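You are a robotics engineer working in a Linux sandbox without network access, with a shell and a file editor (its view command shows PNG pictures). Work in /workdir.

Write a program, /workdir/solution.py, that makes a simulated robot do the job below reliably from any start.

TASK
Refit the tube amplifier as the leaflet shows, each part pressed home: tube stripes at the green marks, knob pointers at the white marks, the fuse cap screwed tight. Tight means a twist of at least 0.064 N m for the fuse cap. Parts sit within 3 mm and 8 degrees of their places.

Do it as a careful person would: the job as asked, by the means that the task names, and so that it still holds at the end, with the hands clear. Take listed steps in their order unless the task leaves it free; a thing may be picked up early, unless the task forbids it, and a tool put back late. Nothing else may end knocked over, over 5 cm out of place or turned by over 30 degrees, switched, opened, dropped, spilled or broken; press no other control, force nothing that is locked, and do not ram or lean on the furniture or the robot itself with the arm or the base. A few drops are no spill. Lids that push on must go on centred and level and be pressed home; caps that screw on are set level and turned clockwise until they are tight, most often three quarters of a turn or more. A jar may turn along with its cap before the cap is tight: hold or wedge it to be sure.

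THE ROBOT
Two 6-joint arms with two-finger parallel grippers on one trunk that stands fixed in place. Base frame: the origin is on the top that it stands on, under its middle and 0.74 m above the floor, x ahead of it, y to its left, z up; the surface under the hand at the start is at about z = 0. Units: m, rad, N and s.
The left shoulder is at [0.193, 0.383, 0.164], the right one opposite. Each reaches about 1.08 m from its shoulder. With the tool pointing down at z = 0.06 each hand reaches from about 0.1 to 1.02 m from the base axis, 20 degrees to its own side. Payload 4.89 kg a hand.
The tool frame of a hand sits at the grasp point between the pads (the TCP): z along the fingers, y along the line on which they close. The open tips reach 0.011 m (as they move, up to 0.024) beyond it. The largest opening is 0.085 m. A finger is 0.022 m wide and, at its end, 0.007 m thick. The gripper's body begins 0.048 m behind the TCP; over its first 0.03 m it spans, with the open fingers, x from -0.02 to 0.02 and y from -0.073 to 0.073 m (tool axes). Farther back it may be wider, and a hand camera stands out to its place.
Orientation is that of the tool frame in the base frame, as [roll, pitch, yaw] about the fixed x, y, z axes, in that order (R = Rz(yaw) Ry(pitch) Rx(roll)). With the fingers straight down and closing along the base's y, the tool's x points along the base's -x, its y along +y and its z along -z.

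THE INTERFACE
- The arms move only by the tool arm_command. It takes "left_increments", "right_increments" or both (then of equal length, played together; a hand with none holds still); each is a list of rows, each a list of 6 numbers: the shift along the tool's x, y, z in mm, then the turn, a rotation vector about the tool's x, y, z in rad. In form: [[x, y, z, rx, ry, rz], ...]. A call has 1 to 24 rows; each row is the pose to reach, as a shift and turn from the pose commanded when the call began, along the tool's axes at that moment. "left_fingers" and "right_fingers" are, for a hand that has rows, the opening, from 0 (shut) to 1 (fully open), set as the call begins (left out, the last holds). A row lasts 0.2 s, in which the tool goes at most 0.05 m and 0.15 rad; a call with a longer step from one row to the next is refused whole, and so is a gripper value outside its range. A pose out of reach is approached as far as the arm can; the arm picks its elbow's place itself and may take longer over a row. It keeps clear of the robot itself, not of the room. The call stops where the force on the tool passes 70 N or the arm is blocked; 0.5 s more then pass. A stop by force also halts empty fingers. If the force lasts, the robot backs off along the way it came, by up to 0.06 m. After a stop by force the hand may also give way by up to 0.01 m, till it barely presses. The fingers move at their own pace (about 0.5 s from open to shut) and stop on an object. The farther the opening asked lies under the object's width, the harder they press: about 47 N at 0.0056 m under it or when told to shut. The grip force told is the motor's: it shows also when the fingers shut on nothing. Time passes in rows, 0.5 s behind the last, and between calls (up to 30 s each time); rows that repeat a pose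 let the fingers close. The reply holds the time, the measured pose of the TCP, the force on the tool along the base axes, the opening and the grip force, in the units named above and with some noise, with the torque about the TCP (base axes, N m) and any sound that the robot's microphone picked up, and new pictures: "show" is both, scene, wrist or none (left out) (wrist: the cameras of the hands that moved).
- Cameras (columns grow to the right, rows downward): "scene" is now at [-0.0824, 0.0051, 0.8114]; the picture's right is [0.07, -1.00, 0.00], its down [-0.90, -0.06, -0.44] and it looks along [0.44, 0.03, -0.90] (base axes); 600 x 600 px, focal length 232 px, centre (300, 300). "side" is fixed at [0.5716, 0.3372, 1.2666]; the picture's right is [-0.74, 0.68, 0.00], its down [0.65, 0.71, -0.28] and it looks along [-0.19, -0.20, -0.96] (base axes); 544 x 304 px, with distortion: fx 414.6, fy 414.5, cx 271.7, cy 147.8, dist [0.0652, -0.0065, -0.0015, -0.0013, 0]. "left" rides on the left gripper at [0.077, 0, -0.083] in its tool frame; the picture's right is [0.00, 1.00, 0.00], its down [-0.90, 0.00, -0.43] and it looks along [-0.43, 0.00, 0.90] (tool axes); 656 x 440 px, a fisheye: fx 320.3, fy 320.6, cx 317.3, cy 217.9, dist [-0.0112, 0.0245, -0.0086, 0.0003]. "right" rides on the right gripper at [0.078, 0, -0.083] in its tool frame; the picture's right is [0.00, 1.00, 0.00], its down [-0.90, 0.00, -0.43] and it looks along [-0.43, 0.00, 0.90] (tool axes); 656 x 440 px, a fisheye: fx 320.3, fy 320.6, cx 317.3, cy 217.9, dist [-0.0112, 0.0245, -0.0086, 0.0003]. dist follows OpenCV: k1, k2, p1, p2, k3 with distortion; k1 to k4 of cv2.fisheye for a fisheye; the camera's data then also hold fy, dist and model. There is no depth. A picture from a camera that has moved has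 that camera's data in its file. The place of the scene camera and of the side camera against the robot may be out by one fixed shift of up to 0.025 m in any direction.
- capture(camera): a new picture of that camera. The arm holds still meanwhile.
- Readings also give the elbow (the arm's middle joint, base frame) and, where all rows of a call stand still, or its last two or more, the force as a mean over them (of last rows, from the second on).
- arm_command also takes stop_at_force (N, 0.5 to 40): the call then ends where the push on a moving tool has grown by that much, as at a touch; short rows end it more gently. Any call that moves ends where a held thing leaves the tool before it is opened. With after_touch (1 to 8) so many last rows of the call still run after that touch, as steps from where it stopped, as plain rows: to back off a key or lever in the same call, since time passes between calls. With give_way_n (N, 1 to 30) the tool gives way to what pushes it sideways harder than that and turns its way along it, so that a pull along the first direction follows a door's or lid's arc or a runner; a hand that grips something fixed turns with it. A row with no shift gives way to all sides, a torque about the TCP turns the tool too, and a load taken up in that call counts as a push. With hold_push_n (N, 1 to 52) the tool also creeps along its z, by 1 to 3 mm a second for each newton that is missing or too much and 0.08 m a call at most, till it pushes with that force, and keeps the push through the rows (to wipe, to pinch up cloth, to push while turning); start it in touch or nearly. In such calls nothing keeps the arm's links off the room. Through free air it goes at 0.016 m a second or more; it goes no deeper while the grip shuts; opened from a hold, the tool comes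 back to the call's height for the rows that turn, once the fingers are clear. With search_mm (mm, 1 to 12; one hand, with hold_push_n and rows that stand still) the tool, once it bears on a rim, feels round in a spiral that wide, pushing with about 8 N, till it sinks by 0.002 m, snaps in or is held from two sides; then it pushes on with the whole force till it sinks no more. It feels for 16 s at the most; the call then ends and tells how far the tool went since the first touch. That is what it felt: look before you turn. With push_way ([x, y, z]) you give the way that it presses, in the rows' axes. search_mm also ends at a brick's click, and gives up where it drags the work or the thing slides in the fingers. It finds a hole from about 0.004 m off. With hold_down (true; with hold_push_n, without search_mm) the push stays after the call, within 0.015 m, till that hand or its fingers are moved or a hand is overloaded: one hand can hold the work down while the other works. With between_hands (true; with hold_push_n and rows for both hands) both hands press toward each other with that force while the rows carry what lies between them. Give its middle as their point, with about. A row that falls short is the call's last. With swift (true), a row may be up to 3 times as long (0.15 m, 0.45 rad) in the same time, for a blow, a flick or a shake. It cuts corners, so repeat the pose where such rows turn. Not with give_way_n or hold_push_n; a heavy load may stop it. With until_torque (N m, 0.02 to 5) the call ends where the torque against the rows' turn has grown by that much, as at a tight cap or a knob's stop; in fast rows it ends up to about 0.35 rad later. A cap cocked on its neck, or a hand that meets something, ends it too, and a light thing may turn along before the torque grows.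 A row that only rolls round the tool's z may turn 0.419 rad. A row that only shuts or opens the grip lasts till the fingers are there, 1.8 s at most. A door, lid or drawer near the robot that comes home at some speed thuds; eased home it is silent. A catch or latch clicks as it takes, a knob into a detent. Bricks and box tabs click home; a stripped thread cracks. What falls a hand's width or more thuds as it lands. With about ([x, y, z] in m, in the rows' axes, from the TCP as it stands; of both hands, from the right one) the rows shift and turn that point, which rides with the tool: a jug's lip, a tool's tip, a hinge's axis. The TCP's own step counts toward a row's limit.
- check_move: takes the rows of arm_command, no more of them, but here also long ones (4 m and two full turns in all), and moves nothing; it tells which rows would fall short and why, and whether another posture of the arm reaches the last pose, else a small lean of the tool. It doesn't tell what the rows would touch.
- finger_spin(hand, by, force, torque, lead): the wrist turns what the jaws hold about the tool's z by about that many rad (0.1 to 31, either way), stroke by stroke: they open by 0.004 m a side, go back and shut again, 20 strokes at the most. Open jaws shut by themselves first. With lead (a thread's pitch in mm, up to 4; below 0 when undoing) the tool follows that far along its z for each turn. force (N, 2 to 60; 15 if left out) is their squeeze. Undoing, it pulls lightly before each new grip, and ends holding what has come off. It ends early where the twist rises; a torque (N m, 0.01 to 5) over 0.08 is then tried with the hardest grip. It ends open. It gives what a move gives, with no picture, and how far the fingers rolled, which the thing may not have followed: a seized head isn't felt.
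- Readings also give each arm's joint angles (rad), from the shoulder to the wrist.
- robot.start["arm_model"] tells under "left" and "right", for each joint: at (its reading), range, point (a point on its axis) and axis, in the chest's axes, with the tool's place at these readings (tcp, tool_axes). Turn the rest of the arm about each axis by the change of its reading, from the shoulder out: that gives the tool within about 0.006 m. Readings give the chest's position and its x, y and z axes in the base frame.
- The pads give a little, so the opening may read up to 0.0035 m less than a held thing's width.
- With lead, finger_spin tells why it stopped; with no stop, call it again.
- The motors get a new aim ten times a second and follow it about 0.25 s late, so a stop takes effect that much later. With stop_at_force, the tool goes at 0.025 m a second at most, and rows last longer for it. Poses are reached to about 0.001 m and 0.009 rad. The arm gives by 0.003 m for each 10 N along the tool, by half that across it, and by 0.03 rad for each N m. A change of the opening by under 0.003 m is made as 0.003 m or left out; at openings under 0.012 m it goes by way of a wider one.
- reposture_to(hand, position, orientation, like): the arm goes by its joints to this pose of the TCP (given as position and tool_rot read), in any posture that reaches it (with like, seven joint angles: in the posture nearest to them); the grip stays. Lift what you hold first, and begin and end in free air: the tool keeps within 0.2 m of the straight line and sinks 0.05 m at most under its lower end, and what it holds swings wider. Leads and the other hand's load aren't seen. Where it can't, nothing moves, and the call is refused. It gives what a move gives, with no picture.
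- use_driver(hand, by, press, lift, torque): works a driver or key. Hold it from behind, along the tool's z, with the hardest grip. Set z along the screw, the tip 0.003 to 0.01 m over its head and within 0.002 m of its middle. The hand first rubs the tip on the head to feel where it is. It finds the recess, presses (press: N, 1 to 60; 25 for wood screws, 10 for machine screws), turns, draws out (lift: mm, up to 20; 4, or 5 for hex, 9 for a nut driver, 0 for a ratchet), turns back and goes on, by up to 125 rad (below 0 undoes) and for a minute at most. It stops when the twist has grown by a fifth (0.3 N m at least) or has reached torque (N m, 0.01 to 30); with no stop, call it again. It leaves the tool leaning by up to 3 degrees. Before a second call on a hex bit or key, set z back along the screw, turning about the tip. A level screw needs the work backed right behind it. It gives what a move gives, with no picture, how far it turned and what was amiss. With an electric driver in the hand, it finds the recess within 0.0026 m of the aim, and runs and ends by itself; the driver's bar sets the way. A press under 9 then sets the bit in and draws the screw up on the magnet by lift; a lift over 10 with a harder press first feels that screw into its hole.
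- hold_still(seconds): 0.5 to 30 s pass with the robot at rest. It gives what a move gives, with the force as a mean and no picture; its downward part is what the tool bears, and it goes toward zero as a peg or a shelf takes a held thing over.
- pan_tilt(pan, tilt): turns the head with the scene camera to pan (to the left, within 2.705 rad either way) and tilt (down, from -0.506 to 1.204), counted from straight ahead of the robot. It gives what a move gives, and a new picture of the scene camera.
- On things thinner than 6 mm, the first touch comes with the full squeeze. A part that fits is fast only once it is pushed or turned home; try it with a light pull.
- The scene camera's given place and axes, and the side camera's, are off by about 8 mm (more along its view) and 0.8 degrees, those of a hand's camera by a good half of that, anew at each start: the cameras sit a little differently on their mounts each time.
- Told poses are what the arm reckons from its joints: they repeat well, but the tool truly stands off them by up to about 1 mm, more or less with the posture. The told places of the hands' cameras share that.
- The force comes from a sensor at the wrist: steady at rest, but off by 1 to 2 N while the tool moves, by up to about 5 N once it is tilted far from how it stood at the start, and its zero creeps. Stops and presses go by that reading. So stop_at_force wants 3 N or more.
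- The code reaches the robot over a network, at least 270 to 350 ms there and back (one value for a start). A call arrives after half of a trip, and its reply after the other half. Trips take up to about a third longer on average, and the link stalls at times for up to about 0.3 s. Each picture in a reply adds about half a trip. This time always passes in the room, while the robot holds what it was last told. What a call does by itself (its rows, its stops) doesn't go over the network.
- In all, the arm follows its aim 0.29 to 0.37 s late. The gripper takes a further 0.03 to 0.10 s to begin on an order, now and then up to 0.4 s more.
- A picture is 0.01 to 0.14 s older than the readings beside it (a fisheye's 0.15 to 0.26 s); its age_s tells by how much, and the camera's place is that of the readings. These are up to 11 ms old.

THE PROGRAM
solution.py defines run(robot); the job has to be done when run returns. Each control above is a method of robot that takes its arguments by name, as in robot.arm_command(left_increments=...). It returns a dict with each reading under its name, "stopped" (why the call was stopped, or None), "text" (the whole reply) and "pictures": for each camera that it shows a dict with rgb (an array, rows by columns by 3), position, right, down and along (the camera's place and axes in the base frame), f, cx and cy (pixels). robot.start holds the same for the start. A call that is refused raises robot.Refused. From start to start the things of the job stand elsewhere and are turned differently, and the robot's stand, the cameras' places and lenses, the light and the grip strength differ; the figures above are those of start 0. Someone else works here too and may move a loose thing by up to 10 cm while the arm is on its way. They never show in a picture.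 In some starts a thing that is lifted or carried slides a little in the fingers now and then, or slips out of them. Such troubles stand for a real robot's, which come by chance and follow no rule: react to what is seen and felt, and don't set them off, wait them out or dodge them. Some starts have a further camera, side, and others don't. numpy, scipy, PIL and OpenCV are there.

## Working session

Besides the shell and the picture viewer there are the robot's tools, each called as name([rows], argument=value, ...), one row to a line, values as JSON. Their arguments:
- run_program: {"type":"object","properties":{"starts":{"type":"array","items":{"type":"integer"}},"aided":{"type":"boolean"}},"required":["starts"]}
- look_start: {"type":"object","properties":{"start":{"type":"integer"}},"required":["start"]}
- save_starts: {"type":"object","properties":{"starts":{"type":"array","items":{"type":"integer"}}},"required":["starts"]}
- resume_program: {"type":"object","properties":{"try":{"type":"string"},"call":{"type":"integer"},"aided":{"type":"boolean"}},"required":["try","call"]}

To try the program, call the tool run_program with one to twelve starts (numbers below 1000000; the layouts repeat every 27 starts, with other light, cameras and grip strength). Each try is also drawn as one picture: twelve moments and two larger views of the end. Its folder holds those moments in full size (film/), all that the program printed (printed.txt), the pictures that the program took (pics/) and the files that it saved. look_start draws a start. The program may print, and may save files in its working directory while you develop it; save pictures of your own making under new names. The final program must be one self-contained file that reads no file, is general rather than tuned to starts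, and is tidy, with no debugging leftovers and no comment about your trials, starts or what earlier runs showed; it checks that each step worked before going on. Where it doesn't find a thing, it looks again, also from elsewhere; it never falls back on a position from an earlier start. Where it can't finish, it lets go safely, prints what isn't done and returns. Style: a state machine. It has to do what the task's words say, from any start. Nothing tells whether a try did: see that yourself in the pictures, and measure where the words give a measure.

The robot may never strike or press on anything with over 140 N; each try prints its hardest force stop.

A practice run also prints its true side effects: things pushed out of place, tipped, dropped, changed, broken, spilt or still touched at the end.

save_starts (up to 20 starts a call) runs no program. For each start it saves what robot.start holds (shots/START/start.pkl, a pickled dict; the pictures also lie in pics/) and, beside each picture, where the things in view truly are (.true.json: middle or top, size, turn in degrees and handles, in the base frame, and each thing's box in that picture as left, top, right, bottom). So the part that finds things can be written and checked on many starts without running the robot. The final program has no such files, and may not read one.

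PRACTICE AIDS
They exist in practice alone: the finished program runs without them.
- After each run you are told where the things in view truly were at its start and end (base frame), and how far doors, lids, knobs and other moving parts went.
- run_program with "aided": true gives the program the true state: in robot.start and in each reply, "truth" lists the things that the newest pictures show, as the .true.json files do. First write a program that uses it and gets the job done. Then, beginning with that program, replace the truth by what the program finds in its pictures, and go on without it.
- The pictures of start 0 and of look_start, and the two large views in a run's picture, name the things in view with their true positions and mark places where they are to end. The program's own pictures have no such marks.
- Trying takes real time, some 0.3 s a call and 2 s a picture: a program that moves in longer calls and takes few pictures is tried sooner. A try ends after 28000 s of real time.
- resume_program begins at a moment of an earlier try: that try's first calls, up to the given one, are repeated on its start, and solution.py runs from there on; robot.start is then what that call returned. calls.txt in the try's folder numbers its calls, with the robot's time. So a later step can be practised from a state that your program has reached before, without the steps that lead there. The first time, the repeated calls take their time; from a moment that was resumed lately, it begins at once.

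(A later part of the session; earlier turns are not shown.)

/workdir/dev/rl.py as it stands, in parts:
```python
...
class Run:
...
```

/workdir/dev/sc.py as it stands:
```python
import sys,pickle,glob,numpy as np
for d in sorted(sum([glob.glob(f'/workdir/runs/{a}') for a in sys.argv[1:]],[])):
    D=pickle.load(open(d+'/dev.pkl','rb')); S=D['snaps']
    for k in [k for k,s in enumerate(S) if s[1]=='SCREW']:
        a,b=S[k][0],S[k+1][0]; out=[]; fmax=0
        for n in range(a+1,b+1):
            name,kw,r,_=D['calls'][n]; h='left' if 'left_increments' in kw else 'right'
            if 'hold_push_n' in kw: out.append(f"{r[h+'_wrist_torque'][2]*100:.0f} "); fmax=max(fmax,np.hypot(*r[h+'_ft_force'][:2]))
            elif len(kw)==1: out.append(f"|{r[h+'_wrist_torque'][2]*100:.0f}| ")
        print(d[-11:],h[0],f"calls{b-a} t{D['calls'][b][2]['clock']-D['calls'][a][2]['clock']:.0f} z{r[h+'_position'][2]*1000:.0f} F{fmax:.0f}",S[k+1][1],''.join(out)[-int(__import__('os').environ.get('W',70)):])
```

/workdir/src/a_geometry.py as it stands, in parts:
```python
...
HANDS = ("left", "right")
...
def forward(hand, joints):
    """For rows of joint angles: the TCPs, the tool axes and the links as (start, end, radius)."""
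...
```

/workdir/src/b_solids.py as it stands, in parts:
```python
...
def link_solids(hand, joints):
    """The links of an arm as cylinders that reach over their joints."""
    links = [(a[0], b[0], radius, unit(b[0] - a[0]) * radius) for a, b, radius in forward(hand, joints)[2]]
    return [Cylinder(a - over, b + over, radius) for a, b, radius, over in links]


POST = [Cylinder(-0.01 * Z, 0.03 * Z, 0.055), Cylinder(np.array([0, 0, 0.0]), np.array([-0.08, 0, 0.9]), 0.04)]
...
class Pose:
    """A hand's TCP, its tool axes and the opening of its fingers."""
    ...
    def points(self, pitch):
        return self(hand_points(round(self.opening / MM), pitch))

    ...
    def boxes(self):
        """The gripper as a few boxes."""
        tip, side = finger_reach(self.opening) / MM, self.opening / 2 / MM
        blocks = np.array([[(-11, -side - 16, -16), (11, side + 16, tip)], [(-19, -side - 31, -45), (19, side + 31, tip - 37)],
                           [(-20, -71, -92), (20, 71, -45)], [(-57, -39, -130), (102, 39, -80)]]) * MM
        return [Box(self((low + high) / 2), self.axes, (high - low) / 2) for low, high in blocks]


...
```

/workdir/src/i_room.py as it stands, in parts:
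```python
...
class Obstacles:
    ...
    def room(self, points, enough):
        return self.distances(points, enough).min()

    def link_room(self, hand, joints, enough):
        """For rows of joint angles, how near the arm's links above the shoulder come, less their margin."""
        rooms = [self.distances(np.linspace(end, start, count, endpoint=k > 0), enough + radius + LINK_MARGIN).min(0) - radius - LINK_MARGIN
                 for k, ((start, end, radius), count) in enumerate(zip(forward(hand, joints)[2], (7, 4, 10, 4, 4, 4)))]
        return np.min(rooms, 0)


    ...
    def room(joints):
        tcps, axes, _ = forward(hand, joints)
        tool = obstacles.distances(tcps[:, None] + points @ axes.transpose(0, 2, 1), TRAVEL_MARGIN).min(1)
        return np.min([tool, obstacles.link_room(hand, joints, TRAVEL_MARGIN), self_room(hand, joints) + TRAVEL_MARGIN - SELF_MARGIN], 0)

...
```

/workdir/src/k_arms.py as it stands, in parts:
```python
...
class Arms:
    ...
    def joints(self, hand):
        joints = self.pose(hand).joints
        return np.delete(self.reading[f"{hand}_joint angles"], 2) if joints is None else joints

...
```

```bash
cd /workdir/dev; export OMP_NUM_THREADS=1 OPENBLAS_NUM_THREADS=1; W=400 python sc.py '022*'; cat > t70.py <<'E'
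from rl import *
R=Run('022_start47')
for n in range(434,490):
    name,kw,r,_=R.calls[n]
    h='right'
    print(n,{k:(v if not k.endswith('increments') else len(v)) for k,v in kw.items() if k!='push_way'},np.round(np.array(r[h+'_position'])*1000,1),round(np.degrees(r[h+'_tool_rot'][2]),0),r[h+'_ft_force'],r[h+'_wrist_torque'][2],r[h+'_grip_width'],r['stopped'])
for n in (81,82,84,598):
    r=R.calls[n][2]
    J={h:np.delete(r[f'{h}_joint angles'],2) for h in HANDS}
    P={h:Pose(h,np.array(r[h+'_position']),Rotation.from_euler('xyz',r[h+'_tool_rot']).as_matrix(),r[h+'_grip_width']) for h in HANDS}
    print(n,{h:P[h].joints.round(2) for h in HANDS})
    ob=Obstacles(link_solids('right',P['right'].joints)+P['right'].boxes())
    print(' room',ob.room(P['left'].points(20),1.0),ob.link_room('left',P['left'].joints[None],1.0))
    ob=Obstacles(POST); print(' post',ob.room(P['left'].points(20),1.0),ob.link_room('left',P['left'].joints[None],1.0))
    for k,(a,b,rr) in enumerate(forward('left',P['left'].joints)[2][:6]): print('   L',k,a[0].round(3),b[0].round(3),rr)
    for k,(a,b,rr) in enumerate(forward('right',P['right'].joints)[2]): print('   R',k,a[0].round(3),b[0].round(3),rr) if n==82 else None
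E
python t70.py
```

```text
022_start47 r calls53 t89 z105 F28 RELEASE |-1| -1 0 0 0 1 2 -1 2 2 |-2| 0 0 -2 -1 1 -1 -1 0 -1 |-3| 2 2 1 -1 2 0 2 0 0 |-3| 3 4 4 6 4 3 4 3 0 |1| 10 10 
434 {'right_increments': 18, 'stop_at_force': 5} [ 304.4 -195.1  107.7] 10.0 [-1.6, -1.2, -1.0] -0.02 0.0203 stopped in row 14 (right hand): the force on the tool changed by as much as was asked; the commanded pose now lies on the row's line, as far along as the tool got
435 {'right_increments': 2, 'right_fingers': 0.32117647058823523} [ 304.5 -195.3  109. ] 10.0 [-0.8, -1.0, -0.4] -0.01 0.0276 None
436 {'right_increments': 2} [ 303.2 -195.1  105.6] 10.0 [-1.4, -0.5, -0.8] -0.01 0.0276 None
437 {'right_increments': 2, 'right_fingers': 0.0} [ 303.3 -195.4  105.8] 10.0 [-0.6, -1.5, -0.5] -0.02 0.0203 None
438 {'right_increments': 2, 'hold_push_n': 4} [ 303.4 -195.5  105.8] -3.0 [-2.4, -1.7, 5.0] -0.01 0.0203 None
439 {'right_increments': 2, 'hold_push_n': 4} [ 303.5 -195.7  105.8] -15.0 [-2.5, -6.3, 5.0] 0.0 0.0203 None
440 {'right_increments': 2, 'hold_push_n': 4} [ 303.5 -195.7  105.7] -28.0 [-2.9, -7.0, 6.0] 0.0 0.0203 None
441 {'right_increments': 2, 'hold_push_n': 4} [ 303.4 -195.7  105.7] -41.0 [-2.4, -5.6, 2.6] 0.0 0.0203 None
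442 {'right_increments': 2, 'hold_push_n': 4} [ 303.5 -195.7  105.6] -54.0 [-2.4, -5.4, 3.1] 0.01 0.0203 None
443 {'right_increments': 2, 'hold_push_n': 4} [ 303.3 -195.8  105.6] -67.0 [-1.9, -5.0, 2.1] 0.02 0.0203 None
444 {'right_increments': 2, 'hold_push_n': 4} [ 303.3 -196.   105.5] -79.0 [-1.7, -5.4, 2.6] -0.01 0.0203 None
445 {'right_increments': 2, 'hold_push_n': 4} [ 303.2 -195.9  105.5] -92.0 [-2.5, -4.9, 2.6] 0.02 0.0203 None
446 {'right_increments': 2, 'hold_push_n': 4} [ 303.1 -195.9  105.4] -105.0 [-2.0, -4.8, 3.6] 0.02 0.0203 None
447 {'right_increments': 2, 'right_fingers': 0.32117647058823523} [ 303.1 -196.   105.4] -105.0 [-0.7, -1.3, -0.2] 0.0 0.0273 None
448 {'right_increments': 18} [ 303.8 -195.1  104.2] 10.0 [-1.2, -0.7, -0.3] -0.02 0.0273 None
449 {'right_increments': 2, 'right_fingers': 0.0} [ 303.9 -195.6  104.2] 10.0 [-0.6, -4.0, -0.2] -0.02 0.0208 None
450 {'right_increments': 2, 'hold_push_n': 4} [ 303.9 -195.7  104.2] -2.0 [-3.1, -5.4, 5.7] 0.0 0.0208 None
451 {'right_increments': 2, 'hold_push_n': 4} [ 303.9 -195.8  104.1] -15.0 [-2.4, -6.0, 2.8] 0.0 0.0208 None
452 {'right_increments': 2, 'hold_push_n': 4} [ 303.8 -195.9  104.1] -28.0 [-3.6, -6.2, 6.8] -0.02 0.0203 None
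453 {'right_increments': 2, 'hold_push_n': 4} [ 303.7 -196.   104. ] -41.0 [-3.2, -5.3, 5.9] -0.01 0.0203 None
454 {'right_increments': 2, 'hold_push_n': 4} [ 303.7 -196.   104. ] -53.0 [-1.6, -8.3, 2.5] 0.01 0.0203 None
455 {'right_increments': 2, 'hold_push_n': 4} [ 303.5 -196.1  103.9] -66.0 [-2.0, -8.2, 3.1] -0.01 0.0203 None
456 {'right_increments': 2, 'hold_push_n': 4} [ 303.4 -196.1  103.8] -79.0 [-2.2, -8.9, 3.8] -0.01 0.0203 None
457 {'right_increments': 2, 'hold_push_n': 4} [ 303.4 -196.1  103.8] -92.0 [-2.4, -8.6, 2.8] 0.0 0.0203 None
458 {'right_increments': 2, 'hold_push_n': 4} [ 303.  -196.2  103.8] -105.0 [-5.8, -7.9, 3.9] -0.01 0.0203 None
459 {'right_increments': 2, 'right_fingers': 0.32117647058823523} [ 303.  -196.2  103.8] -105.0 [-1.1, -1.1, -1.0] -0.02 0.0276 None
460 {'right_increments': 18} [ 304.5 -193.8  104.3] 10.0 [-0.8, -0.8, -1.1] -0.03 0.0276 None
461 {'right_increments': 2, 'right_fingers': 0.0} [ 305.2 -195.5  104.5] 10.0 [0.9, -7.2, -0.3] -0.01 0.0203 None
462 {'right_increments': 2, 'hold_push_n': 4} [ 305.1 -195.9  104.3] -3.0 [0.1, -10.6, 5.1] 0.02 0.0203 None
463 {'right_increments': 2, 'hold_push_n': 4} [ 304.7 -196.3  104. ] -15.0 [1.7, -10.1, 2.4] 0.02 0.0203 None
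464 {'right_increments': 2, 'hold_push_n': 4} [ 304.7 -196.6  103.9] -29.0 [-1.3, -12.7, 2.7] 0.01 0.0203 None
465 {'right_increments': 2, 'hold_push_n': 4} [ 304.6 -197.1  103.8] -41.0 [-2.9, -14.4, 6.4] -0.01 0.0203 None
466 {'right_increments': 2, 'hold_push_n': 4} [ 304.2 -197.4  103.7] -54.0 [-2.9, -12.6, 3.6] 0.02 0.0203 None
467 {'right_increments': 2, 'hold_push_n': 4} [ 304.  -197.7  103.7] -66.0 [-2.2, -12.7, 3.4] 0.0 0.0203 None
468 {'right_increments': 2, 'hold_push_n': 4} [ 303.7 -197.6  103.6] -80.0 [-6.5, -16.9, 5.1] 0.02 0.0203 None
469 {'right_increments': 2, 'hold_push_n': 4} [ 303.  -197.2  103.5] -92.0 [-6.3, -14.3, 1.7] 0.0 0.0203 None
470 {'right_increments': 2, 'hold_push_n': 4} [ 302.6 -197.1  103.4] -105.0 [-6.1, -14.7, 4.6] 0.0 0.0203 None
471 {'right_increments': 2, 'right_fingers': 0.32117647058823523} [ 302.5 -197.2  103.3] -105.0 [-0.8, -0.8, -0.8] -0.03 0.0276 None
472 {'right_increments': 18} [ 306.  -192.5  104.3] 10.0 [-1.5, -1.1, -1.2] -0.03 0.0276 None
473 {'right_increments': 2, 'right_fingers': 0.0} [ 306.5 -195.2  104.6] 10.0 [1.5, -12.5, -0.2] 0.0 0.0208 None
474 {'right_increments': 2, 'hold_push_n': 4} [ 306.5 -196.2  104.6] -3.0 [0.8, -14.7, 5.3] 0.03 0.0208 None
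475 {'right_increments': 2, 'hold_push_n': 4} [ 306.4 -196.7  104.5] -15.0 [0.7, -19.0, 2.6] 0.04 0.0208 None
476 {'right_increments': 2, 'hold_push_n': 4} [ 306.1 -197.4  104.4] -28.0 [-0.3, -21.8, 6.4] 0.04 0.0208 None
477 {'right_increments': 2, 'hold_push_n': 4} [ 305.9 -198.   104.5] -41.0 [-1.2, -21.8, 6.3] 0.06 0.0208 None
478 {'right_increments': 2, 'hold_push_n': 4} [ 305.5 -198.4  104.4] -54.0 [-3.8, -25.1, 4.6] 0.04 0.0208 None
479 {'right_increments': 2, 'hold_push_n': 4} [ 304.5 -198.6  104.2] -66.0 [-2.4, -24.3, 3.0] 0.03 0.0208 None
480 {'right_increments': 2, 'hold_push_n': 4} [ 303.7 -198.6  104.2] -79.0 [-5.3, -27.1, 2.9] 0.04 0.0203 None
481 {'right_increments': 2, 'hold_push_n': 4} [ 303.2 -198.4  104.1] -92.0 [-9.9, -24.0, 4.1] 0.03 0.0203 None
482 {'right_increments': 2, 'hold_push_n': 4} [ 302.9 -198.   104.1] -105.0 [-10.9, -23.3, 3.9] 0.0 0.0203 None
483 {'right_increments': 2, 'right_fingers': 0.32117647058823523} [ 302.9 -198.   104.1] -105.0 [-0.6, -1.1, -0.7] -0.03 0.0276 None
484 {'right_increments': 18} [ 306.5 -191.2  104.2] 10.0 [-0.1, -7.0, -0.6] 0.01 0.0283 None
485 {'right_increments': 2, 'right_fingers': 0.0} [ 307.2 -194.9  104.6] 10.0 [0.3, -18.7, 2.5] 0.08 0.0208 None
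486 {'right_increments': 2, 'hold_push_n': 4} [ 307.4 -195.7  104.8] -3.0 [0.3, -24.6, 3.5] 0.1 0.0208 None
487 {'right_increments': 2, 'hold_push_n': 4} [ 307.3 -196.1  104.8] -6.0 [0.3, -22.3, 4.3] 0.1 0.0208 None
488 {'right_increments': 2, 'right_fingers': 0.32705882352941174} [ 307.3 -196.4  104.4] -6.0 [-1.4, -0.1, -0.6] -0.01 0.0281 None
489 {'right_increments': 4} [ 306.5 -190.9  143.8] -7.0 [-1.3, -0.8, -1.5] -0.04 0.0283 None
81 {'left': array([1.13, 1.04, 0.75, 1.71, 1.41, 1.13]), 'right': array([-2.8 ,  0.15,  1.35,  1.5 ,  1.57, -0.  ])}
 room 0.03214653955855416 [0.08740085]
 post 0.37291320757387036 [0.01443681]
   L 0 [-0.065  0.362  0.164] [0.089 0.03  0.381] 0.058
   L 1 [0.087 0.03  0.381] [0.214 0.089 0.381] 0.062
   L 2 [0.214 0.089 0.381] [ 0.376 -0.258  0.296] 0.046
   L 3 [ 0.376 -0.258  0.296] [ 0.255 -0.315  0.296] 0.046
   L 4 [ 0.248 -0.301  0.297] [ 0.297 -0.405  0.289] 0.046
   L 5 [ 0.299 -0.405  0.303] [ 0.275 -0.405  0.166] 0.044
82 {'left': array([1.22, 0.99, 0.81, 1.83, 1.71, 1.22]), 'right': array([-2.8 ,  0.15,  1.35,  1.5 ,  1.57, -0.  ])}
 room 0.004349581105302133 [0.05276985]
 post 0.3683142621156738 [-0.01545501]
   L 0 [-0.07   0.372  0.164] [0.053 0.04  0.398] 0.058
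   L 1 [0.051 0.039 0.398] [0.183 0.087 0.398] 0.062
   L 2 [0.183 0.087 0.398] [ 0.314 -0.271  0.309] 0.046
   L 3 [ 0.314 -0.271  0.309] [ 0.189 -0.317  0.309] 0.046
   L 4 [ 0.183 -0.303  0.309] [ 0.223 -0.411  0.312] 0.046
   L 5 [ 0.221 -0.412  0.327] [ 0.241 -0.408  0.188] 0.044
   R 0 [ 0.107 -0.55   0.164] [ 0.046 -0.572  0.584] 0.058
   R 1 [ 0.047 -0.573  0.584] [-0.001 -0.442  0.584] 0.062
   R 2 [-0.001 -0.442  0.584] [-0.369 -0.574  0.612] 0.046
   R 3 [-0.369 -0.574  0.612] [-0.323 -0.7    0.612] 0.046
   R 4 [-0.309 -0.695  0.612] [-0.418 -0.733  0.612] 0.046
   R 5 [-0.417 -0.734  0.627] [-0.418 -0.733  0.487] 0.044
   R 6 [ 0.06  -0.42   0.164] [ 0.107 -0.55   0.164] 0.068
   R 7 [ 0.06  -0.42   0.164] [ 0.06  -0.42   0.014] 0.07
84 {'left': array([1.22, 0.99, 0.81, 1.82, 1.71, 1.22]), 'right': array([-2.8 ,  0.15,  1.35,  1.5 ,  1.57, -0.  ])}
 room 0.004537605156842595 [0.05270012]
 post 0.3683626817457854 [-0.01536794]
   L 0 [-0.07   0.372  0.164] [0.053 0.04  0.399] 0.058
   L 1 [0.051 0.039 0.399] [0.182 0.088 0.399] 0.062
   L 2 [0.182 0.088 0.399] [ 0.314 -0.271  0.31 ] 0.046
   L 3 [ 0.314 -0.271  0.31 ] [ 0.189 -0.317  0.31 ] 0.046
   L 4 [ 0.183 -0.303  0.31 ] [ 0.223 -0.411  0.313] 0.046
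   L 5 [ 0.221 -0.411  0.328] [ 0.241 -0.408  0.189] 0.044
598 {'left': array([ 1.13,  0.73,  1.38,  1.87,  1.11, -2.07]), 'right': array([-2.8 ,  0.15,  1.34,  1.49,  1.57,  0.  ])}
 room 0.030298983462188567 [0.04141821]
 post 0.20998444840525365 [0.03185338]
   L 0 [-0.065  0.361  0.164] [0.055 0.106 0.482] 0.058
   L 1 [0.053 0.105 0.482] [0.18  0.164 0.482] 0.062
   L 2 [0.18  0.164 0.482] [ 0.323 -0.14   0.28 ] 0.046
   L 3 [ 0.323 -0.14   0.28 ] [ 0.201 -0.197  0.28 ] 0.046
   L 4 [ 0.195 -0.184  0.284] [ 0.243 -0.285  0.257] 0.046
   L 5 [ 0.25  -0.285  0.27 ] [ 0.181 -0.285  0.148] 0.044
```

```bash
cd /workdir; free -m; nproc; cat runs/019*/log.txt runs/020*/log.txt | grep '!!' | cut -c1-90 | sed 's/\[.*//' | sort | uniq -c | sort -rn; ls dev/x_*; cat dev/x_rec.py; head -c 1500 runs/022_start53/calls.txt; ls runs/022_start53
```

```text
               total        used        free      shared  buff/cache   available
Mem:            3984         330        3620          13         266        3654
Swap:              0           0           0
2
     14 !! The amplifier is refitted.
      5 !! Setback: the right arm fell short of 
      3 !! There is no way to grip the knob.
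      3 !! Setback: the left arm fell short of 
      2 !! Setback: the right hand did not get hold of the knob.
      2 !! Setback: the left hand did not get hold of the knob.
      1 !! Setback: the shield can slipped out of the right hand.
      1 !! Setback: the right hand touched something on its way.
      1 !! Setback: the right hand did not get hold of the capacitor.
      1 !! Setback: the knob is not home.
      1 !! Setback: the fuse cap slipped out of the right hand.
      1 !! Setback: the fuse cap did not take the thread.
      1 !! Not fitted: knob.
      1 !! Not fitted: fuse cap, knob, knob, knob, knob.
dev/x_drop.py
dev/x_rec.py
def order(*kinds):
    old = dict(SEATS); SEATS.clear(); SEATS.update({k: old[k] for k in kinds + tuple(old)})
def SCRIPT(job, spy):
    rnd = np.random.default_rng(int(abs(spy.start['pictures']['left']['rgb'].sum()) % 1000) + 1); arms, bench = job.arms, job.bench
    state = job.step(State.SURVEY)
    tube = min((p for p in bench.loose if p.kind in TUBES[1:] and p.is_upright), key=lambda p: gap(p.middle, bench.rack.origin)).kind
    for kind in ['knob'] * 3 + ['fuse cap', 'fuse', tube]:
        order(kind); parts = [p for p in bench.loose if p.kind == kind]
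        job.part = max(parts, key=lambda p: p.is_upright - gap(p.middle, bench.rack.origin)); state = State.PICK
        for _ in range(12):
            state = job.step(state)
            if state is State.CHOOSE or (state is State.ASSESS and job.holder and hangs(arms.load[job.holder])): break
        hand = job.holder
        if not hand: continue
        pose = arms.pose(hand)
        try:
            goal = replace(pose, position=pose.position + np.r_[rnd.normal(size=2) * 0.015, rnd.uniform(0.03, 0.06)], axes=pose.axes @ turn(Y, -0.5 * (kind not in TUBES)) @ turn(X, rnd.normal() * 0.15))
            arms.line(goal)
        except Setback as e: LOG(f'!! {e}')
        try:
            p = arms.carried(hand); LOG(f'!! drop {kind} foot{mm(p.at(0))} tilt{np.degrees(np.arccos(p.axis[2])):.0f}')
            arms.let_go(hand, 0.02); job.note_fall(kind); arms.line(arms.pose(hand).shifted(0.03 * Z))
        except Setback as e: LOG(f'!! {e}')
    known = [p.middle for p in bench.loose if p.kind == tube]
    job.step(State.SURVEY); job.steps = 0
    job.part = max((p for p in bench.loose if p.kind == tube), key=lambda p: min(gap(p.middle, q) for q in known)); state = State.INSPECT
    while state is not State.FINISH and not bench.fitted and job.steps < 60: job.steps += 1; state = job.step(state)
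    for kind in ('fuse', 'fuse cap', 'knob'):
        order(kind); job.steps = 0; state = State.CHOOSE
        if job.holder: job.step(State.SET_DOWN)
        while state is not State.FINISH and job.kind == kind and job.steps < 70: job.steps += 1; state = job.step(state)
    job.finish()
1 2.7 s arm_command
2 4.6 s arm_command
3 4.9 s capture
4 7.3 s arm_command
5 7.6 s capture
6 13.2 s arm_command
7 14.8 s arm_command
8 15.1 s capture
9 18.8 s arm_command
10 19.2 s capture
11 22.0 s arm_command
12 22.3 s capture
13 26.3 s arm_command
14 26.6 s capture
15 30.0 s arm_command
16 33.1 s arm_command
17 33.5 s capture
18 39.1 s arm_command
19 40.4 s arm_command
20 40.8 s capture
21 44.4 s arm_command
22 44.7 s capture
23 48.6 s arm_command
24 49.0 s capture
25 51.5 s arm_command
26 51.9 s capture
27 55.0 s arm_command
28 55.4 s capture
29 57.7 s arm_command
30 63.1 s arm_command
31 65.4 s arm_command
32 65.7 s capture
33 68.2 s arm_command
34 68.5 s capture
35 74.1 s arm_command
36 75.6 s arm_command
37 76.0 s capture
38 79.7 s arm_command
39 80.0 s capture
40 82.8 s arm_command
41 83.2 s capture
42 87.1 s arm_command
43 87.5 s capture
44 90.8 s arm_command
45 94.0 s arm_command
46 94.4 s capture
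47 99.9 s arm_command
48 101.3 s arm_command
49 101.6 s capture
50 105.2 s arm_command
51 105.6 s capture
52 109.5 s arm_command
53 109.8 s capture
54 112.4 s arm_command
55 112.7 s capture
56 115.9 s arm_command
57 116.3 s capture
58 151.8 s arm_command
59 153.0 s arm_command
60 153.3 s capture
61 157.8 s arm_command
62 159.4 s arm_command
63 161.0 s arm_command
64 162.8 s arm_command
65 164.3 s arm_command
66 165.9 s arm_command
67 178.9 s arm_command
68 181.1 s arm_command
69 186.5 s arm_command
70 187.9 s arm_command
71 188.2 s capture
72 192.7 s arm_command
73 194.2 calls.txt
dev.pkl
film
film.png
log.txt
pics
printed.txt
solution.py
```

```bash
cd /workdir; grep -n -B12 -A3 'touched' runs/022_start41/log.txt | cut -c1-260 | head -70; for r in runs/019* runs/020*; do echo -n "$r "; for s in SURVEY INSPECT NUDGE PICK PASS_OVER SET_DOWN ALIGN TAMP RECOVER; do echo -n "$s $(grep -c " $s " $r/log.txt) "; done; grep '^#' $r/log.txt | tail -1 | cut -d' ' -f1-3; done
```

```text
74-#257 t686 cpu146 RELEASE black tube 0
75-#259 t690 cpu146 CHOOSE fuse 1
76-#259 t690 cpu146 INSPECT fuse 1 (260.3 420.1 23.0)
77-   #264 sight l True d(4.6 7.2 0.0) s0.43 ax111.3
78-   #267 sight l True d(0.1 -0.1 -0.0) s0.35 ax112.0
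79-#267 t709 cpu147 PICK fuse 1
80-#267 t709 cpu147 NUDGE fuse 1
81-#267 t709 cpu151 INSPECT fuse 1 (282.8 443.4 35.2)
82-   #270 sight l True d(0.3 0.8 0.1) s0.35 ax-27.2 | err(-0.9 0.1 -0.7) yaw-118.0 tilt91
83-   #274 sight l True d(0.6 0.3 0.2) s0.35 ax-27.0 | err(-0.3 0.4 -0.5) yaw-118.0 tilt91
84-#274 t731 cpu152 PICK fuse 1
85-   #276 l {'stop_at_force': 8} (316.7 435.6 100.9) F[1.1, -1.3, 1.6] Tz-0.04 w45.2 ['touch']
86:!! Setback: the left hand touched something on its way.
87-#276 t739 cpu153 RECOVER fuse 1
88-#276 t739 cpu153 CHOOSE fuse 1
89-#276 t739 cpu153 INSPECT fuse 1 (265.0 427.2 23.0)
90-   #279 sight l True d(0.9 0.3 -0.0) s0.43 ax113.0
91-   #282 sight l True d(2.8 -0.0 0.0) s0.35 ax112.6
92-#282 t754 cpu154 PICK fuse 1
93-#282 t754 cpu154 NUDGE fuse 1
94-#282 t754 cpu158 INSPECT fuse 1 (283.7 444.4 35.5)
95-   #286 sight l True d(-0.3 -0.4 0.0) s0.34 ax-27.1 | err(-0.6 -0.0 -0.5) yaw-118.0 tilt91
96-   #290 sight l True d(0.3 0.1 0.0) s0.34 ax-26.9 | err(-0.2 0.1 -0.5) yaw-118.0 tilt91
97-#290 t779 cpu160 PICK fuse 1
98-   #292 l {'stop_at_force': 8} (316.9 435.2 100.6) F[0.9, -0.5, 2.2] Tz-0.02 w45.2 ['touch']
99:!! Setback: the left hand touched something on its way.
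100-#292 t787 cpu161 RECOVER fuse 1
101-#292 t787 cpu161 CHOOSE fuse 1
102-#292 t787 cpu161 INSPECT fuse 1 (268.8 427.5 23.0)
103-   #295 sight l True d(-0.5 -0.1 -0.0) s0.44 ax111.2
104-   #299 sight l True d(-0.3 0.2 0.0) s0.36 ax112.1
105-#299 t804 cpu162 PICK fuse 1
106-#299 t804 cpu162 NUDGE fuse 1
107-#299 t804 cpu165 INSPECT fuse 1 (283.8 444.1 35.5)
108-   #303 sight l True d(-0.5 0.1 0.0) s0.33 ax-27.2 | err(-0.8 0.1 -0.5) yaw-118.0 tilt91
109-   #307 sight l True d(0.2 0.2 0.1) s0.34 ax-26.5 | err(-0.6 0.3 -0.4) yaw-118.0 tilt91
110-#307 t826 cpu166 PICK fuse 1
111-   #309 l {'stop_at_force': 8} (316.7 435.4 100.9) F[1.0, -1.2, 1.3] Tz-0.03 w45.2 ['touch']
112:!! Setback: the left hand touched something on its way.
113-#309 t834 cpu167 RECOVER fuse 1
114-#309 t834 cpu167 CHOOSE fuse 1
115-#309 t834 cpu167 INSPECT fuse 1 (268.0 427.7 23.0)
116-   #313 sight l True d(-0.1 -0.2 -0.0) s0.44 ax111.1
117-   #316 sight l True d(0.5 -0.1 -0.0) s0.34 ax112.4
118-#316 t851 cpu168 PICK fuse 1
119-#316 t851 cpu168 NUDGE fuse 1
120-#316 t851 cpu170 INSPECT fuse 1 (283.4 444.3 35.6)
121-   #320 sight l True d(-0.2 0.0 0.0) s0.33 ax-27.2 | err(-0.8 0.3 -0.4) yaw-118.0 tilt91
122-   #324 sight l True d(0.5 0.1 0.0) s0.34 ax-27.0 | err(-0.2 0.4 -0.3) yaw-118.0 tilt91
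123-#324 t873 cpu171 PICK fuse 1
124-   #326 l {'stop_at_force': 8} (316.7 435.6 100.7) F[1.7, -1.1, 1.2] Tz-0.03 w45.2 ['touch']
125:!! Setback: the left hand touched something on its way.
126-#326 t881 cpu172 RECOVER fuse 1
127-#326 t881 cpu172 CHOOSE fuse 1
128-#326 t881 cpu172 INSPECT fuse 1 (268.4 427.4 23.0)
129-   #329 sight l True d(-0.2 -0.0 0.0) s0.44 ax111.4
130-   #333 sight l True d(3.1 3.3 0.0) s0.38 ax108.1
131-#333 t898 cpu173 PICK fuse 1
132-#333 t898 cpu173 NUDGE fuse 1
133-#333 t898 cpu177 INSPECT fuse 1 (283.8 444.4 35.7)
134-   #336 sight l True d(-0.5 -0.2 0.0) s0.34 ax-27.4 | err(-0.7 0.1 -0.3) yaw-118.0 tilt91
135-   #340 sight l True d(0.4 0.1 -0.1) s0.34 ax-27.3 | err(-0.3 0.2 -0.4) yaw-118.0 tilt91
136-#340 t920 cpu179 PICK fuse 1
137-   #342 l {'stop_at_force': 8} (316.5 435.5 100.7) F[0.4, -1.2, 1.9] Tz-0.02 w45.2 ['touch']
138:!! Setback: the left hand touched something on its way.
139-#342 t929 cpu181 RECOVER fuse 1
140-#342 t929 cpu181 CHOOSE fuse 1
141-#342 t929 cpu181 INSPECT fuse 1 (271.3 430.8 23.0)
142-   #345 sight l True d(-4.6 -2.8 0.0) s0.44 ax111.8
143-   #349 sight l True d(5.2 -0.1 0.0) s0.36 ax107.3
runs/019_start0 SURVEY 1 INSPECT 22 NUDGE 0 PICK 25 PASS_OVER 6 SET_DOWN 2 ALIGN 19 TAMP 2 RECOVER 0 #754 t1896 cpu305
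runs/019_start11 SURVEY 12 INSPECT 30 NUDGE 3 PICK 34 PASS_OVER 15 SET_DOWN 1 ALIGN 19 TAMP 3 RECOVER 5 #1388 t3396 cpu368
runs/019_start12 SURVEY 2 INSPECT 23 NUDGE 1 PICK 23 PASS_OVER 17 SET_DOWN 2 ALIGN 19 TAMP 2 RECOVER 1 #939 t2340 cpu286
runs/019_start13 SURVEY 1 INSPECT 21 NUDGE 1 PICK 22 PASS_OVER 15 SET_DOWN 1 ALIGN 20 TAMP 1 RECOVER 0 #812 t1992 cpu211
runs/019_start2 SURVEY 1 INSPECT 23 NUDGE 1 PICK 24 PASS_OVER 28 SET_DOWN 4 ALIGN 19 TAMP 2 RECOVER 1 #907 t2393 cpu325
runs/019_start3 SURVEY 1 INSPECT 20 NUDGE 0 PICK 20 PASS_OVER 11 SET_DOWN 1 ALIGN 20 TAMP 2 RECOVER 0 #774 t1922 cpu285
runs/019_start4 SURVEY 1 INSPECT 22 NUDGE 1 PICK 24 PASS_OVER 13 SET_DOWN 1 ALIGN 19 TAMP 3 RECOVER 0 #857 t2195 cpu235
runs/019_start6 SURVEY 1 INSPECT 22 NUDGE 0 PICK 23 PASS_OVER 16 SET_DOWN 3 ALIGN 19 TAMP 2 RECOVER 0 #942 t2437 cpu281
runs/020_start35 SURVEY 1 INSPECT 19 NUDGE 0 PICK 19 PASS_OVER 13 SET_DOWN 0 ALIGN 19 TAMP 2 RECOVER 0 #846 t2131 cpu329
runs/020_start37 SURVEY 2 INSPECT 21 NUDGE 0 PICK 21 PASS_OVER 11 SET_DOWN 1 ALIGN 20 TAMP 5 RECOVER 1 #844 t2301 cpu427
runs/020_start41 SURVEY 1 INSPECT 21 NUDGE 1 PICK 21 PASS_OVER 18 SET_DOWN 3 ALIGN 19 TAMP 4 RECOVER 2 #911 t2392 cpu339
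runs/020_start42 SURVEY 1 INSPECT 21 NUDGE 0 PICK 21 PASS_OVER 14 SET_DOWN 2 ALIGN 19 TAMP 5 RECOVER 0 #906 t2372 cpu348
runs/020_start47 SURVEY 4 INSPECT 24 NUDGE 0 PICK 24 PASS_OVER 13 SET_DOWN 2 ALIGN 20 TAMP 4 RECOVER 4 #959 t2619 cpu471
runs/020_start50 SURVEY 1 INSPECT 21 NUDGE 1 PICK 21 PASS_OVER 19 SET_DOWN 1 ALIGN 21 TAMP 3 RECOVER 0 #873 t2276 cpu347
runs/020_start52 SURVEY 1 INSPECT 22 NUDGE 0 PICK 21 PASS_OVER 18 SET_DOWN 1 ALIGN 19 TAMP 4 RECOVER 2 #787 t2214 cpu421
runs/020_start53 SURVEY 13 INSPECT 17 NUDGE 2 PICK 18 PASS_OVER 22 SET_DOWN 0 ALIGN 16 TAMP 1 RECOVER 2 #1531 t3781 cpu461
```

```bash
cd /workdir; grep -h mem runs/020*/log.txt runs/022*/log.txt | sed 's/.*mem//' | tr '\n' ' '; cat src/d_camera.py; sed -n 1,60p src/g_find.py; cat dev/t9.py
```

```text
473 481 496 473 467 477 500 507 509 472 483 476 502 502 502 502 502 504 505 505 512 513 516 520 474 587 587 587 587 587 473 592 592 592 592 619 620 623 623 472 582 582 582 582 582 582 601 601 601 476 595 595 595 595 627 627 627 

# ---------------------------------------------------------------- hand cameras

CAMERA_PLACE = np.array([0.0775, 0.0, -0.083])
CAMERA_AXES = Rotation.from_euler("xyz", [-0.4445, 0.0, np.pi / 2]).as_matrix()

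# A tint is the logarithm of red over green, blue over green and green, each less that of the bare table.
# Every colour has its usual tint and the spread around it.
COLOURS = {
    "table": ((0.0, 0.0, -0.1), (0.04, 0.04, 0.55)),
    "wood": ((0.05, -0.2, 0.45), (0.07, 0.07, 0.45)),
    "glass": ((-0.14, 0.11, 0.0), (0.06, 0.06, 0.4)),
    "dome": ((-0.17, 0.12, -0.2), (0.08, 0.09, 0.6)),
    "metal": ((-0.19, 0.15, 0.45), (0.08, 0.08, 0.55)),
    "black": ((-0.09, 0.11, -0.65), (0.08, 0.09, 0.27)),
    "brown": ((0.27, -0.13, -0.25), (0.12, 0.12, 0.4)),
    "red": ((0.75, 0.0, -0.4), (0.25, 0.2, 0.6)),
    "blue": ((-0.42, 0.65, -0.1), (0.17, 0.17, 0.6)),
    "deck": ((-0.23, 0.18, 0.1), (0.06, 0.06, 0.35)),
    "cream": ((-0.15, -0.01, 0.6), (0.06, 0.08, 0.4)),
    "paper": ((-0.2, 0.1, 0.85), (0.07, 0.09, 0.25)),
}


@dataclass
class Camera:
    """What is known of a hand's camera: its shift and turn from the nominal seat, and how it sees the table."""
    mount: np.ndarray = field(default_factory=lambda: np.zeros(6))
    table_tint: np.ndarray = field(default_factory=lambda: np.zeros(3, np.float32))


class View:
    """One picture of a hand's fisheye camera, with the TCP and the convex bodies of the robot that may hide things."""

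    def __init__(self, camera, picture, tcp, robot_bodies):
        self.camera, self.robot_bodies = camera, robot_bodies
        self.rgb = np.asarray(picture["rgb"])
        self.focal = np.array([picture["f"], picture["fy"]])
        self.centre = np.array([picture["cx"], picture["cy"]])
        self.distortion = np.r_[np.asarray(picture["dist"])[::-1], 1.0]
        u, _, vt = np.linalg.svd(np.array([picture["right"], picture["down"], picture["along"]]).T)
        self.tcp, self.tool = tcp, u @ vt @ CAMERA_AXES.T
        self.likenesses = {}
        self.set_mount(camera.mount)

    def set_mount(self, mount):
        self.place = self.tcp + self.tool @ (CAMERA_PLACE + mount[:3])
        self.axes = self.tool @ Rotation.from_rotvec(mount[3:]).as_matrix() @ CAMERA_AXES

    def pixel(self, points):
        local = (points - self.place) @ self.axes
        radius = np.hypot(local[..., 0], local[..., 1]) + 1e-12
        angle = np.arctan2(radius, local[..., 2])
        bent = angle * np.polyval(self.distortion, np.minimum(angle, 1.3) ** 2)
        return local[..., :2] * (bent / radius)[..., None] * self.focal + self.centre

    def ray(self, pixels):
        offset = (np.asarray(pixels, float) - self.centre) / self.focal
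        bent = angle = np.linalg.norm(offset, axis=-1) + 1e-12
        for _ in range(5):
            angle = bent / np.polyval(self.distortion, angle ** 2)
        local = np.concatenate([offset * (np.sin(angle) / bent)[..., None], np.cos(angle)[..., None]], -1)
        return local @ self.axes.T

    def on_level(self, pixels, z):
        rays = self.ray(pixels)
        return self.place + rays * ((z - self.place[2]) / np.minimum(rays[..., 2], -1e-6))[..., None]

    @staticmethod
    def read(image, pixels):
        """The values of an image at these pixels; zero outside it.  An image of bytes holds values from 0 to 1."""
        flat = pixels.astype(np.float32).reshape(-1, 2)
        values = cv2.remap(image, np.resize(flat, (len(flat) // 1024 + 1, 1024, 2)), None, cv2.INTER_LINEAR)
        if image.dtype == np.uint8:
            values = values / np.float32(255)
        return values.reshape(-1, *image.shape[2:])[:len(flat)].reshape(pixels.shape[:-1] + image.shape[2:])

    def sample(self, image, points):
        return self.read(image, self.pixel(points))

    def shows(self, points):
        return self.sample(self.open_pixels, points) > 0.99

    def without(self, mask, bodies):
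        """A mask, cleared where these convex bodies appear; each is given by points on it."""
        mask = mask.copy()
        for points in bodies:
            ahead = points[unit(points - self.place) @ self.axes[:, 2] > 0.2]
            if len(ahead) > 2:
                cv2.fillConvexPoly(mask, cv2.convexHull(np.round(self.pixel(ahead)).astype(np.int32)), 0.0)
        return mask

    @cached_property
    def open_pixels(self):
        """One where the picture shows the room, zero where it shows the robot or the lens's rim."""
        lens = np.zeros(self.rgb.shape[:2], np.uint8)
        cv2.circle(lens, tuple(self.centre.astype(int).tolist()), int(1.02 * self.focal[0]), 255, -1)
        return cv2.erode(self.without(lens, self.robot_bodies), np.ones((3, 3)))

    @cached_property
    def grey(self):
        return self.rgb.mean(2, dtype=np.float32)

    @property
    def raw_tint(self):
        red, green, blue = np.moveaxis(np.log(cv2.GaussianBlur(self.rgb.astype(np.float32), (0, 0), 0.6) + 4), 2, 0)
        return np.dstack([red - green, blue - green, green])

    @cached_property
    def tint(self):
        return self.raw_tint - self.camera.table_tint

    def nearness(self, colour):
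        """For each pixel, from 0 to 1, how near it is to a colour.  Cream is so light that it may burn out to white."""
        usual, spread = np.array(COLOURS[colour], np.float32)
        near = np.exp(-0.5 * (((self.tint - usual) / spread) ** 2).sum(-1))
        return np.where(self.rgb.min(2) > 200, 0.8, near) if colour == "cream" else near

    @cached_property
    def ground(self):
        """For each pixel, how near it is to the colour of the table or of the rack."""
        return self.nearness("table") + self.nearness("wood")

    def likeness(self, colour):
        """For each pixel, from 0 to 1, how much more it looks like this colour than like the ground."""
        if colour not in self.likenesses:
            near = self.nearness(colour)
            share = near / (self.ground + 0.08 + (0 if colour in ("table", "wood") else near))
            self.likenesses[colour] = np.rint(255 * share).astype(np.uint8)
        return self.likenesses[colour]


TABLE = Frame(np.zeros(3), 0.0).box((-130, -700, -50), (740, 700, 0))


def table_points(z, step):
    return grid(at_height(TABLE.middle, z), X, Y, TABLE.half[0], TABLE.half[1], step)


def table_tint(views):
    """The commonest brownish tint on the table top."""
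    points = table_points(0.0, 0.01)
    tints = np.vstack([view.sample(view.raw_tint, points[view.shows(points)]) for view in views])
    tints = tints[(tints[:, 0] > 0.04) & (tints[:, 1] < -0.02)]
    usual = np.median(tints, 0)
    for _ in range(3):
        usual = np.median(tints[np.abs(tints - usual)[:, :2].max(1) < 0.05], 0)
    return usual


# ---------------------------------------------------------------- finding things on the table

RACK_Z, RACK_HALF, RACK_PITCH = 0.02, 100, 0.066
LEAFLET_HALF, LEAFLET_DEPTH, LEAFLET_HEIGHT = 211, 150, 275
MAP_STEP = 2 * MM


def summits(values, least, apart, count):
    """The indices of the highest summits of a map, so many pixels apart."""
    values, found = values.astype(np.float32), []
    while len(found) < count and values.max() > least:
        found.append(np.unravel_index(values.argmax(), values.shape))
        cv2.circle(values, (int(found[-1][1]), int(found[-1][0])), int(apart), 0.0, -1)
    return found


class TableMap:
    """What the views show on a level plane over the table, where these solids don't hide it."""

    def __init__(self, views, z, solids=()):
        self.points = table_points(z, MAP_STEP)
        self.sights = []
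        for view in views:
            near = np.linalg.norm((self.points - view.place)[..., :2], axis=-1) < 1.2 * (view.place[2] - z)
            pixels = view.pixel(self.points[near])
            seen = view.read(view.without(view.open_pixels, [solid.skin() for solid in solids]), pixels) > 0.99
            near[near] = seen
            weight = (view.place[2] - z) ** 4 / ((self.points[near] - view.place) ** 2).sum(-1) ** 3
            self.sights.append((view, near, pixels[seen], weight))
        self.colours = {}

    @cached_property
    def covered(self):
        """One where no view sees the ground, zero where some view does or none looks."""
        least = np.full(self.points.shape[:2], 2, np.float32)
        for view, where, pixels, _ in self.sights:
            least[where] = np.minimum(least[where], view.read(cv2.blur(0.15 / (0.15 + view.ground), (3, 3)), pixels))
        return np.where(least > 1.5, 0, least)

    def colour(self, name):
        if name not in self.colours:
            total, weights = np.zeros((2,) + self.points.shape[:2], np.float32)
            for view, where, pixels, weight in self.sights:
                total[where] += weight * view.read(view.likeness(name), pixels)
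                weights[where] += weight
            self.colours[name] = total / (weights + 1e-6)
        return self.colours[name]

    def response(self, shape, axis, floor):
        """How well each place would suit a part with this axis: covered under it, bare around it, and of its colours."""
        z = self.points[0, 0, 2] - floor - shape.support(elevation(axis))
        patch = grid(z * Z, X, Y, *[shape.length / 2 * np.hypot(axis[0], axis[1]) + shape.radius + 10 * MM] * 2, MAP_STEP)
        height = patch @ axis
        inside = np.linalg.norm(patch - height[..., None] * axis, axis=-1) < shape.radius_at(height)
        apart = ndimage.distance_transform_edt(~inside)
        stretch = np.searchsorted(shape.heights, height) - 1
        zones = {name: inside & np.isin(stretch, [k for k, c in enumerate(shape.colours) if c == name])
                 for name in set(shape.colours) - {None, "dome", "mirror"}}
from lib import *
from multiprocessing import Pool
def one(s):
    V,amp,_=scan(s); t=time.process_time(); b=Bench(amp); b.survey(V); T=truth(s); out=[]
    for o in T:
        k=NAME[o['name']]; c=np.array(o['centre']); m=min([p for p in b.loose if p.kind==k],key=lambda p:gap(p.middle,c),default=None)
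        e=np.linalg.norm(m.middle-c)*1000 if m else 999
        if e>3: out.append((k,o['centre'],round(float(e),1),m and round(m.score,2)))
    pickle.dump((b.amplifier.__dict__,b.rack.__dict__,b.leaflet.__dict__,[p.__dict__ for p in b.loose],b.top,b.bare),open(f'cache/bench{s}.pkl','wb'))
    M={k:b.missing(k) for k in SEATS if b.missing(k)}
    if M or out: print(s,round(time.process_time()-t,1),M,out,flush=True)
if __name__=='__main__':
    Pool(2).map(one,[int(a) for a in sys.argv[1:]] or range(27),1)
```

```bash
cd /workdir/runs; for r in 012* 014*; do echo "$r $(stat -c %y $r/solution.py | cut -c6-19) $(stat -c %y $r/shots.pkl | cut -c12-19) $(stat -c %y $r/film.png | cut -c12-19) $(tail -1 $r/calls.txt)"; done; cat /sys/fs/cgroup/memory.max 2>/dev/null
```

```text
012_start0 12-28 16:40:56 16:42:29 00:00:00 23 76.4 s arm_command
012_start10 12-28 16:41:12 16:42:38 00:00:00 23 74.5 s arm_command
012_start11 12-28 16:40:54 16:42:23 00:00:00 23 74.5 s arm_command
012_start12 12-28 16:40:40 16:42:12 00:00:00 23 74.6 s arm_command
012_start13 12-28 16:40:53 16:42:19 00:00:00 23 73.3 s arm_command
012_start14 12-28 16:41:13 16:42:42 00:00:00 23 76.8 s arm_command
012_start15 12-28 16:40:39 16:42:15 00:00:00 23 79.3 s arm_command
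012_start5 12-28 16:41:11 16:42:36 00:00:00 23 74.3 s arm_command
012_start6 12-28 16:40:40 16:42:16 00:00:00 23 77.6 s arm_command
012_start7 12-28 16:41:09 16:42:37 00:00:00 23 75.6 s arm_command
012_start8 12-28 16:40:40 16:42:10 00:00:00 23 77.3 s arm_command
012_start9 12-28 16:40:53 16:42:23 00:00:00 23 77.8 s arm_command
014_start16 12-28 17:39:25 17:41:25 00:00:00 23 78.6 s arm_command
014_start17 12-28 17:39:07 17:41:06 00:00:00 23 76.0 s arm_command
014_start18 12-28 17:39:06 17:41:07 00:00:00 23 74.5 s arm_command
014_start19 12-28 17:39:30 17:41:23 00:00:00 23 73.2 s arm_command
014_start20 12-28 17:39:11 17:41:13 00:00:00 23 77.8 s arm_command
014_start21 12-28 17:39:10 17:41:11 00:00:00 23 77.0 s arm_command
014_start22 12-28 17:39:34 17:41:30 00:00:00 23 76.5 s arm_command
014_start23 12-28 17:38:48 17:40:51 00:00:00 23 75.9 s arm_command
014_start24 12-28 17:38:47 17:40:57 00:00:00 23 76.2 s arm_command
014_start25 12-28 17:38:47 17:40:55 00:00:00 23 76.8 s arm_command
014_start26 12-28 17:38:47 17:40:51 00:00:00 23 75.7 s arm_command
```

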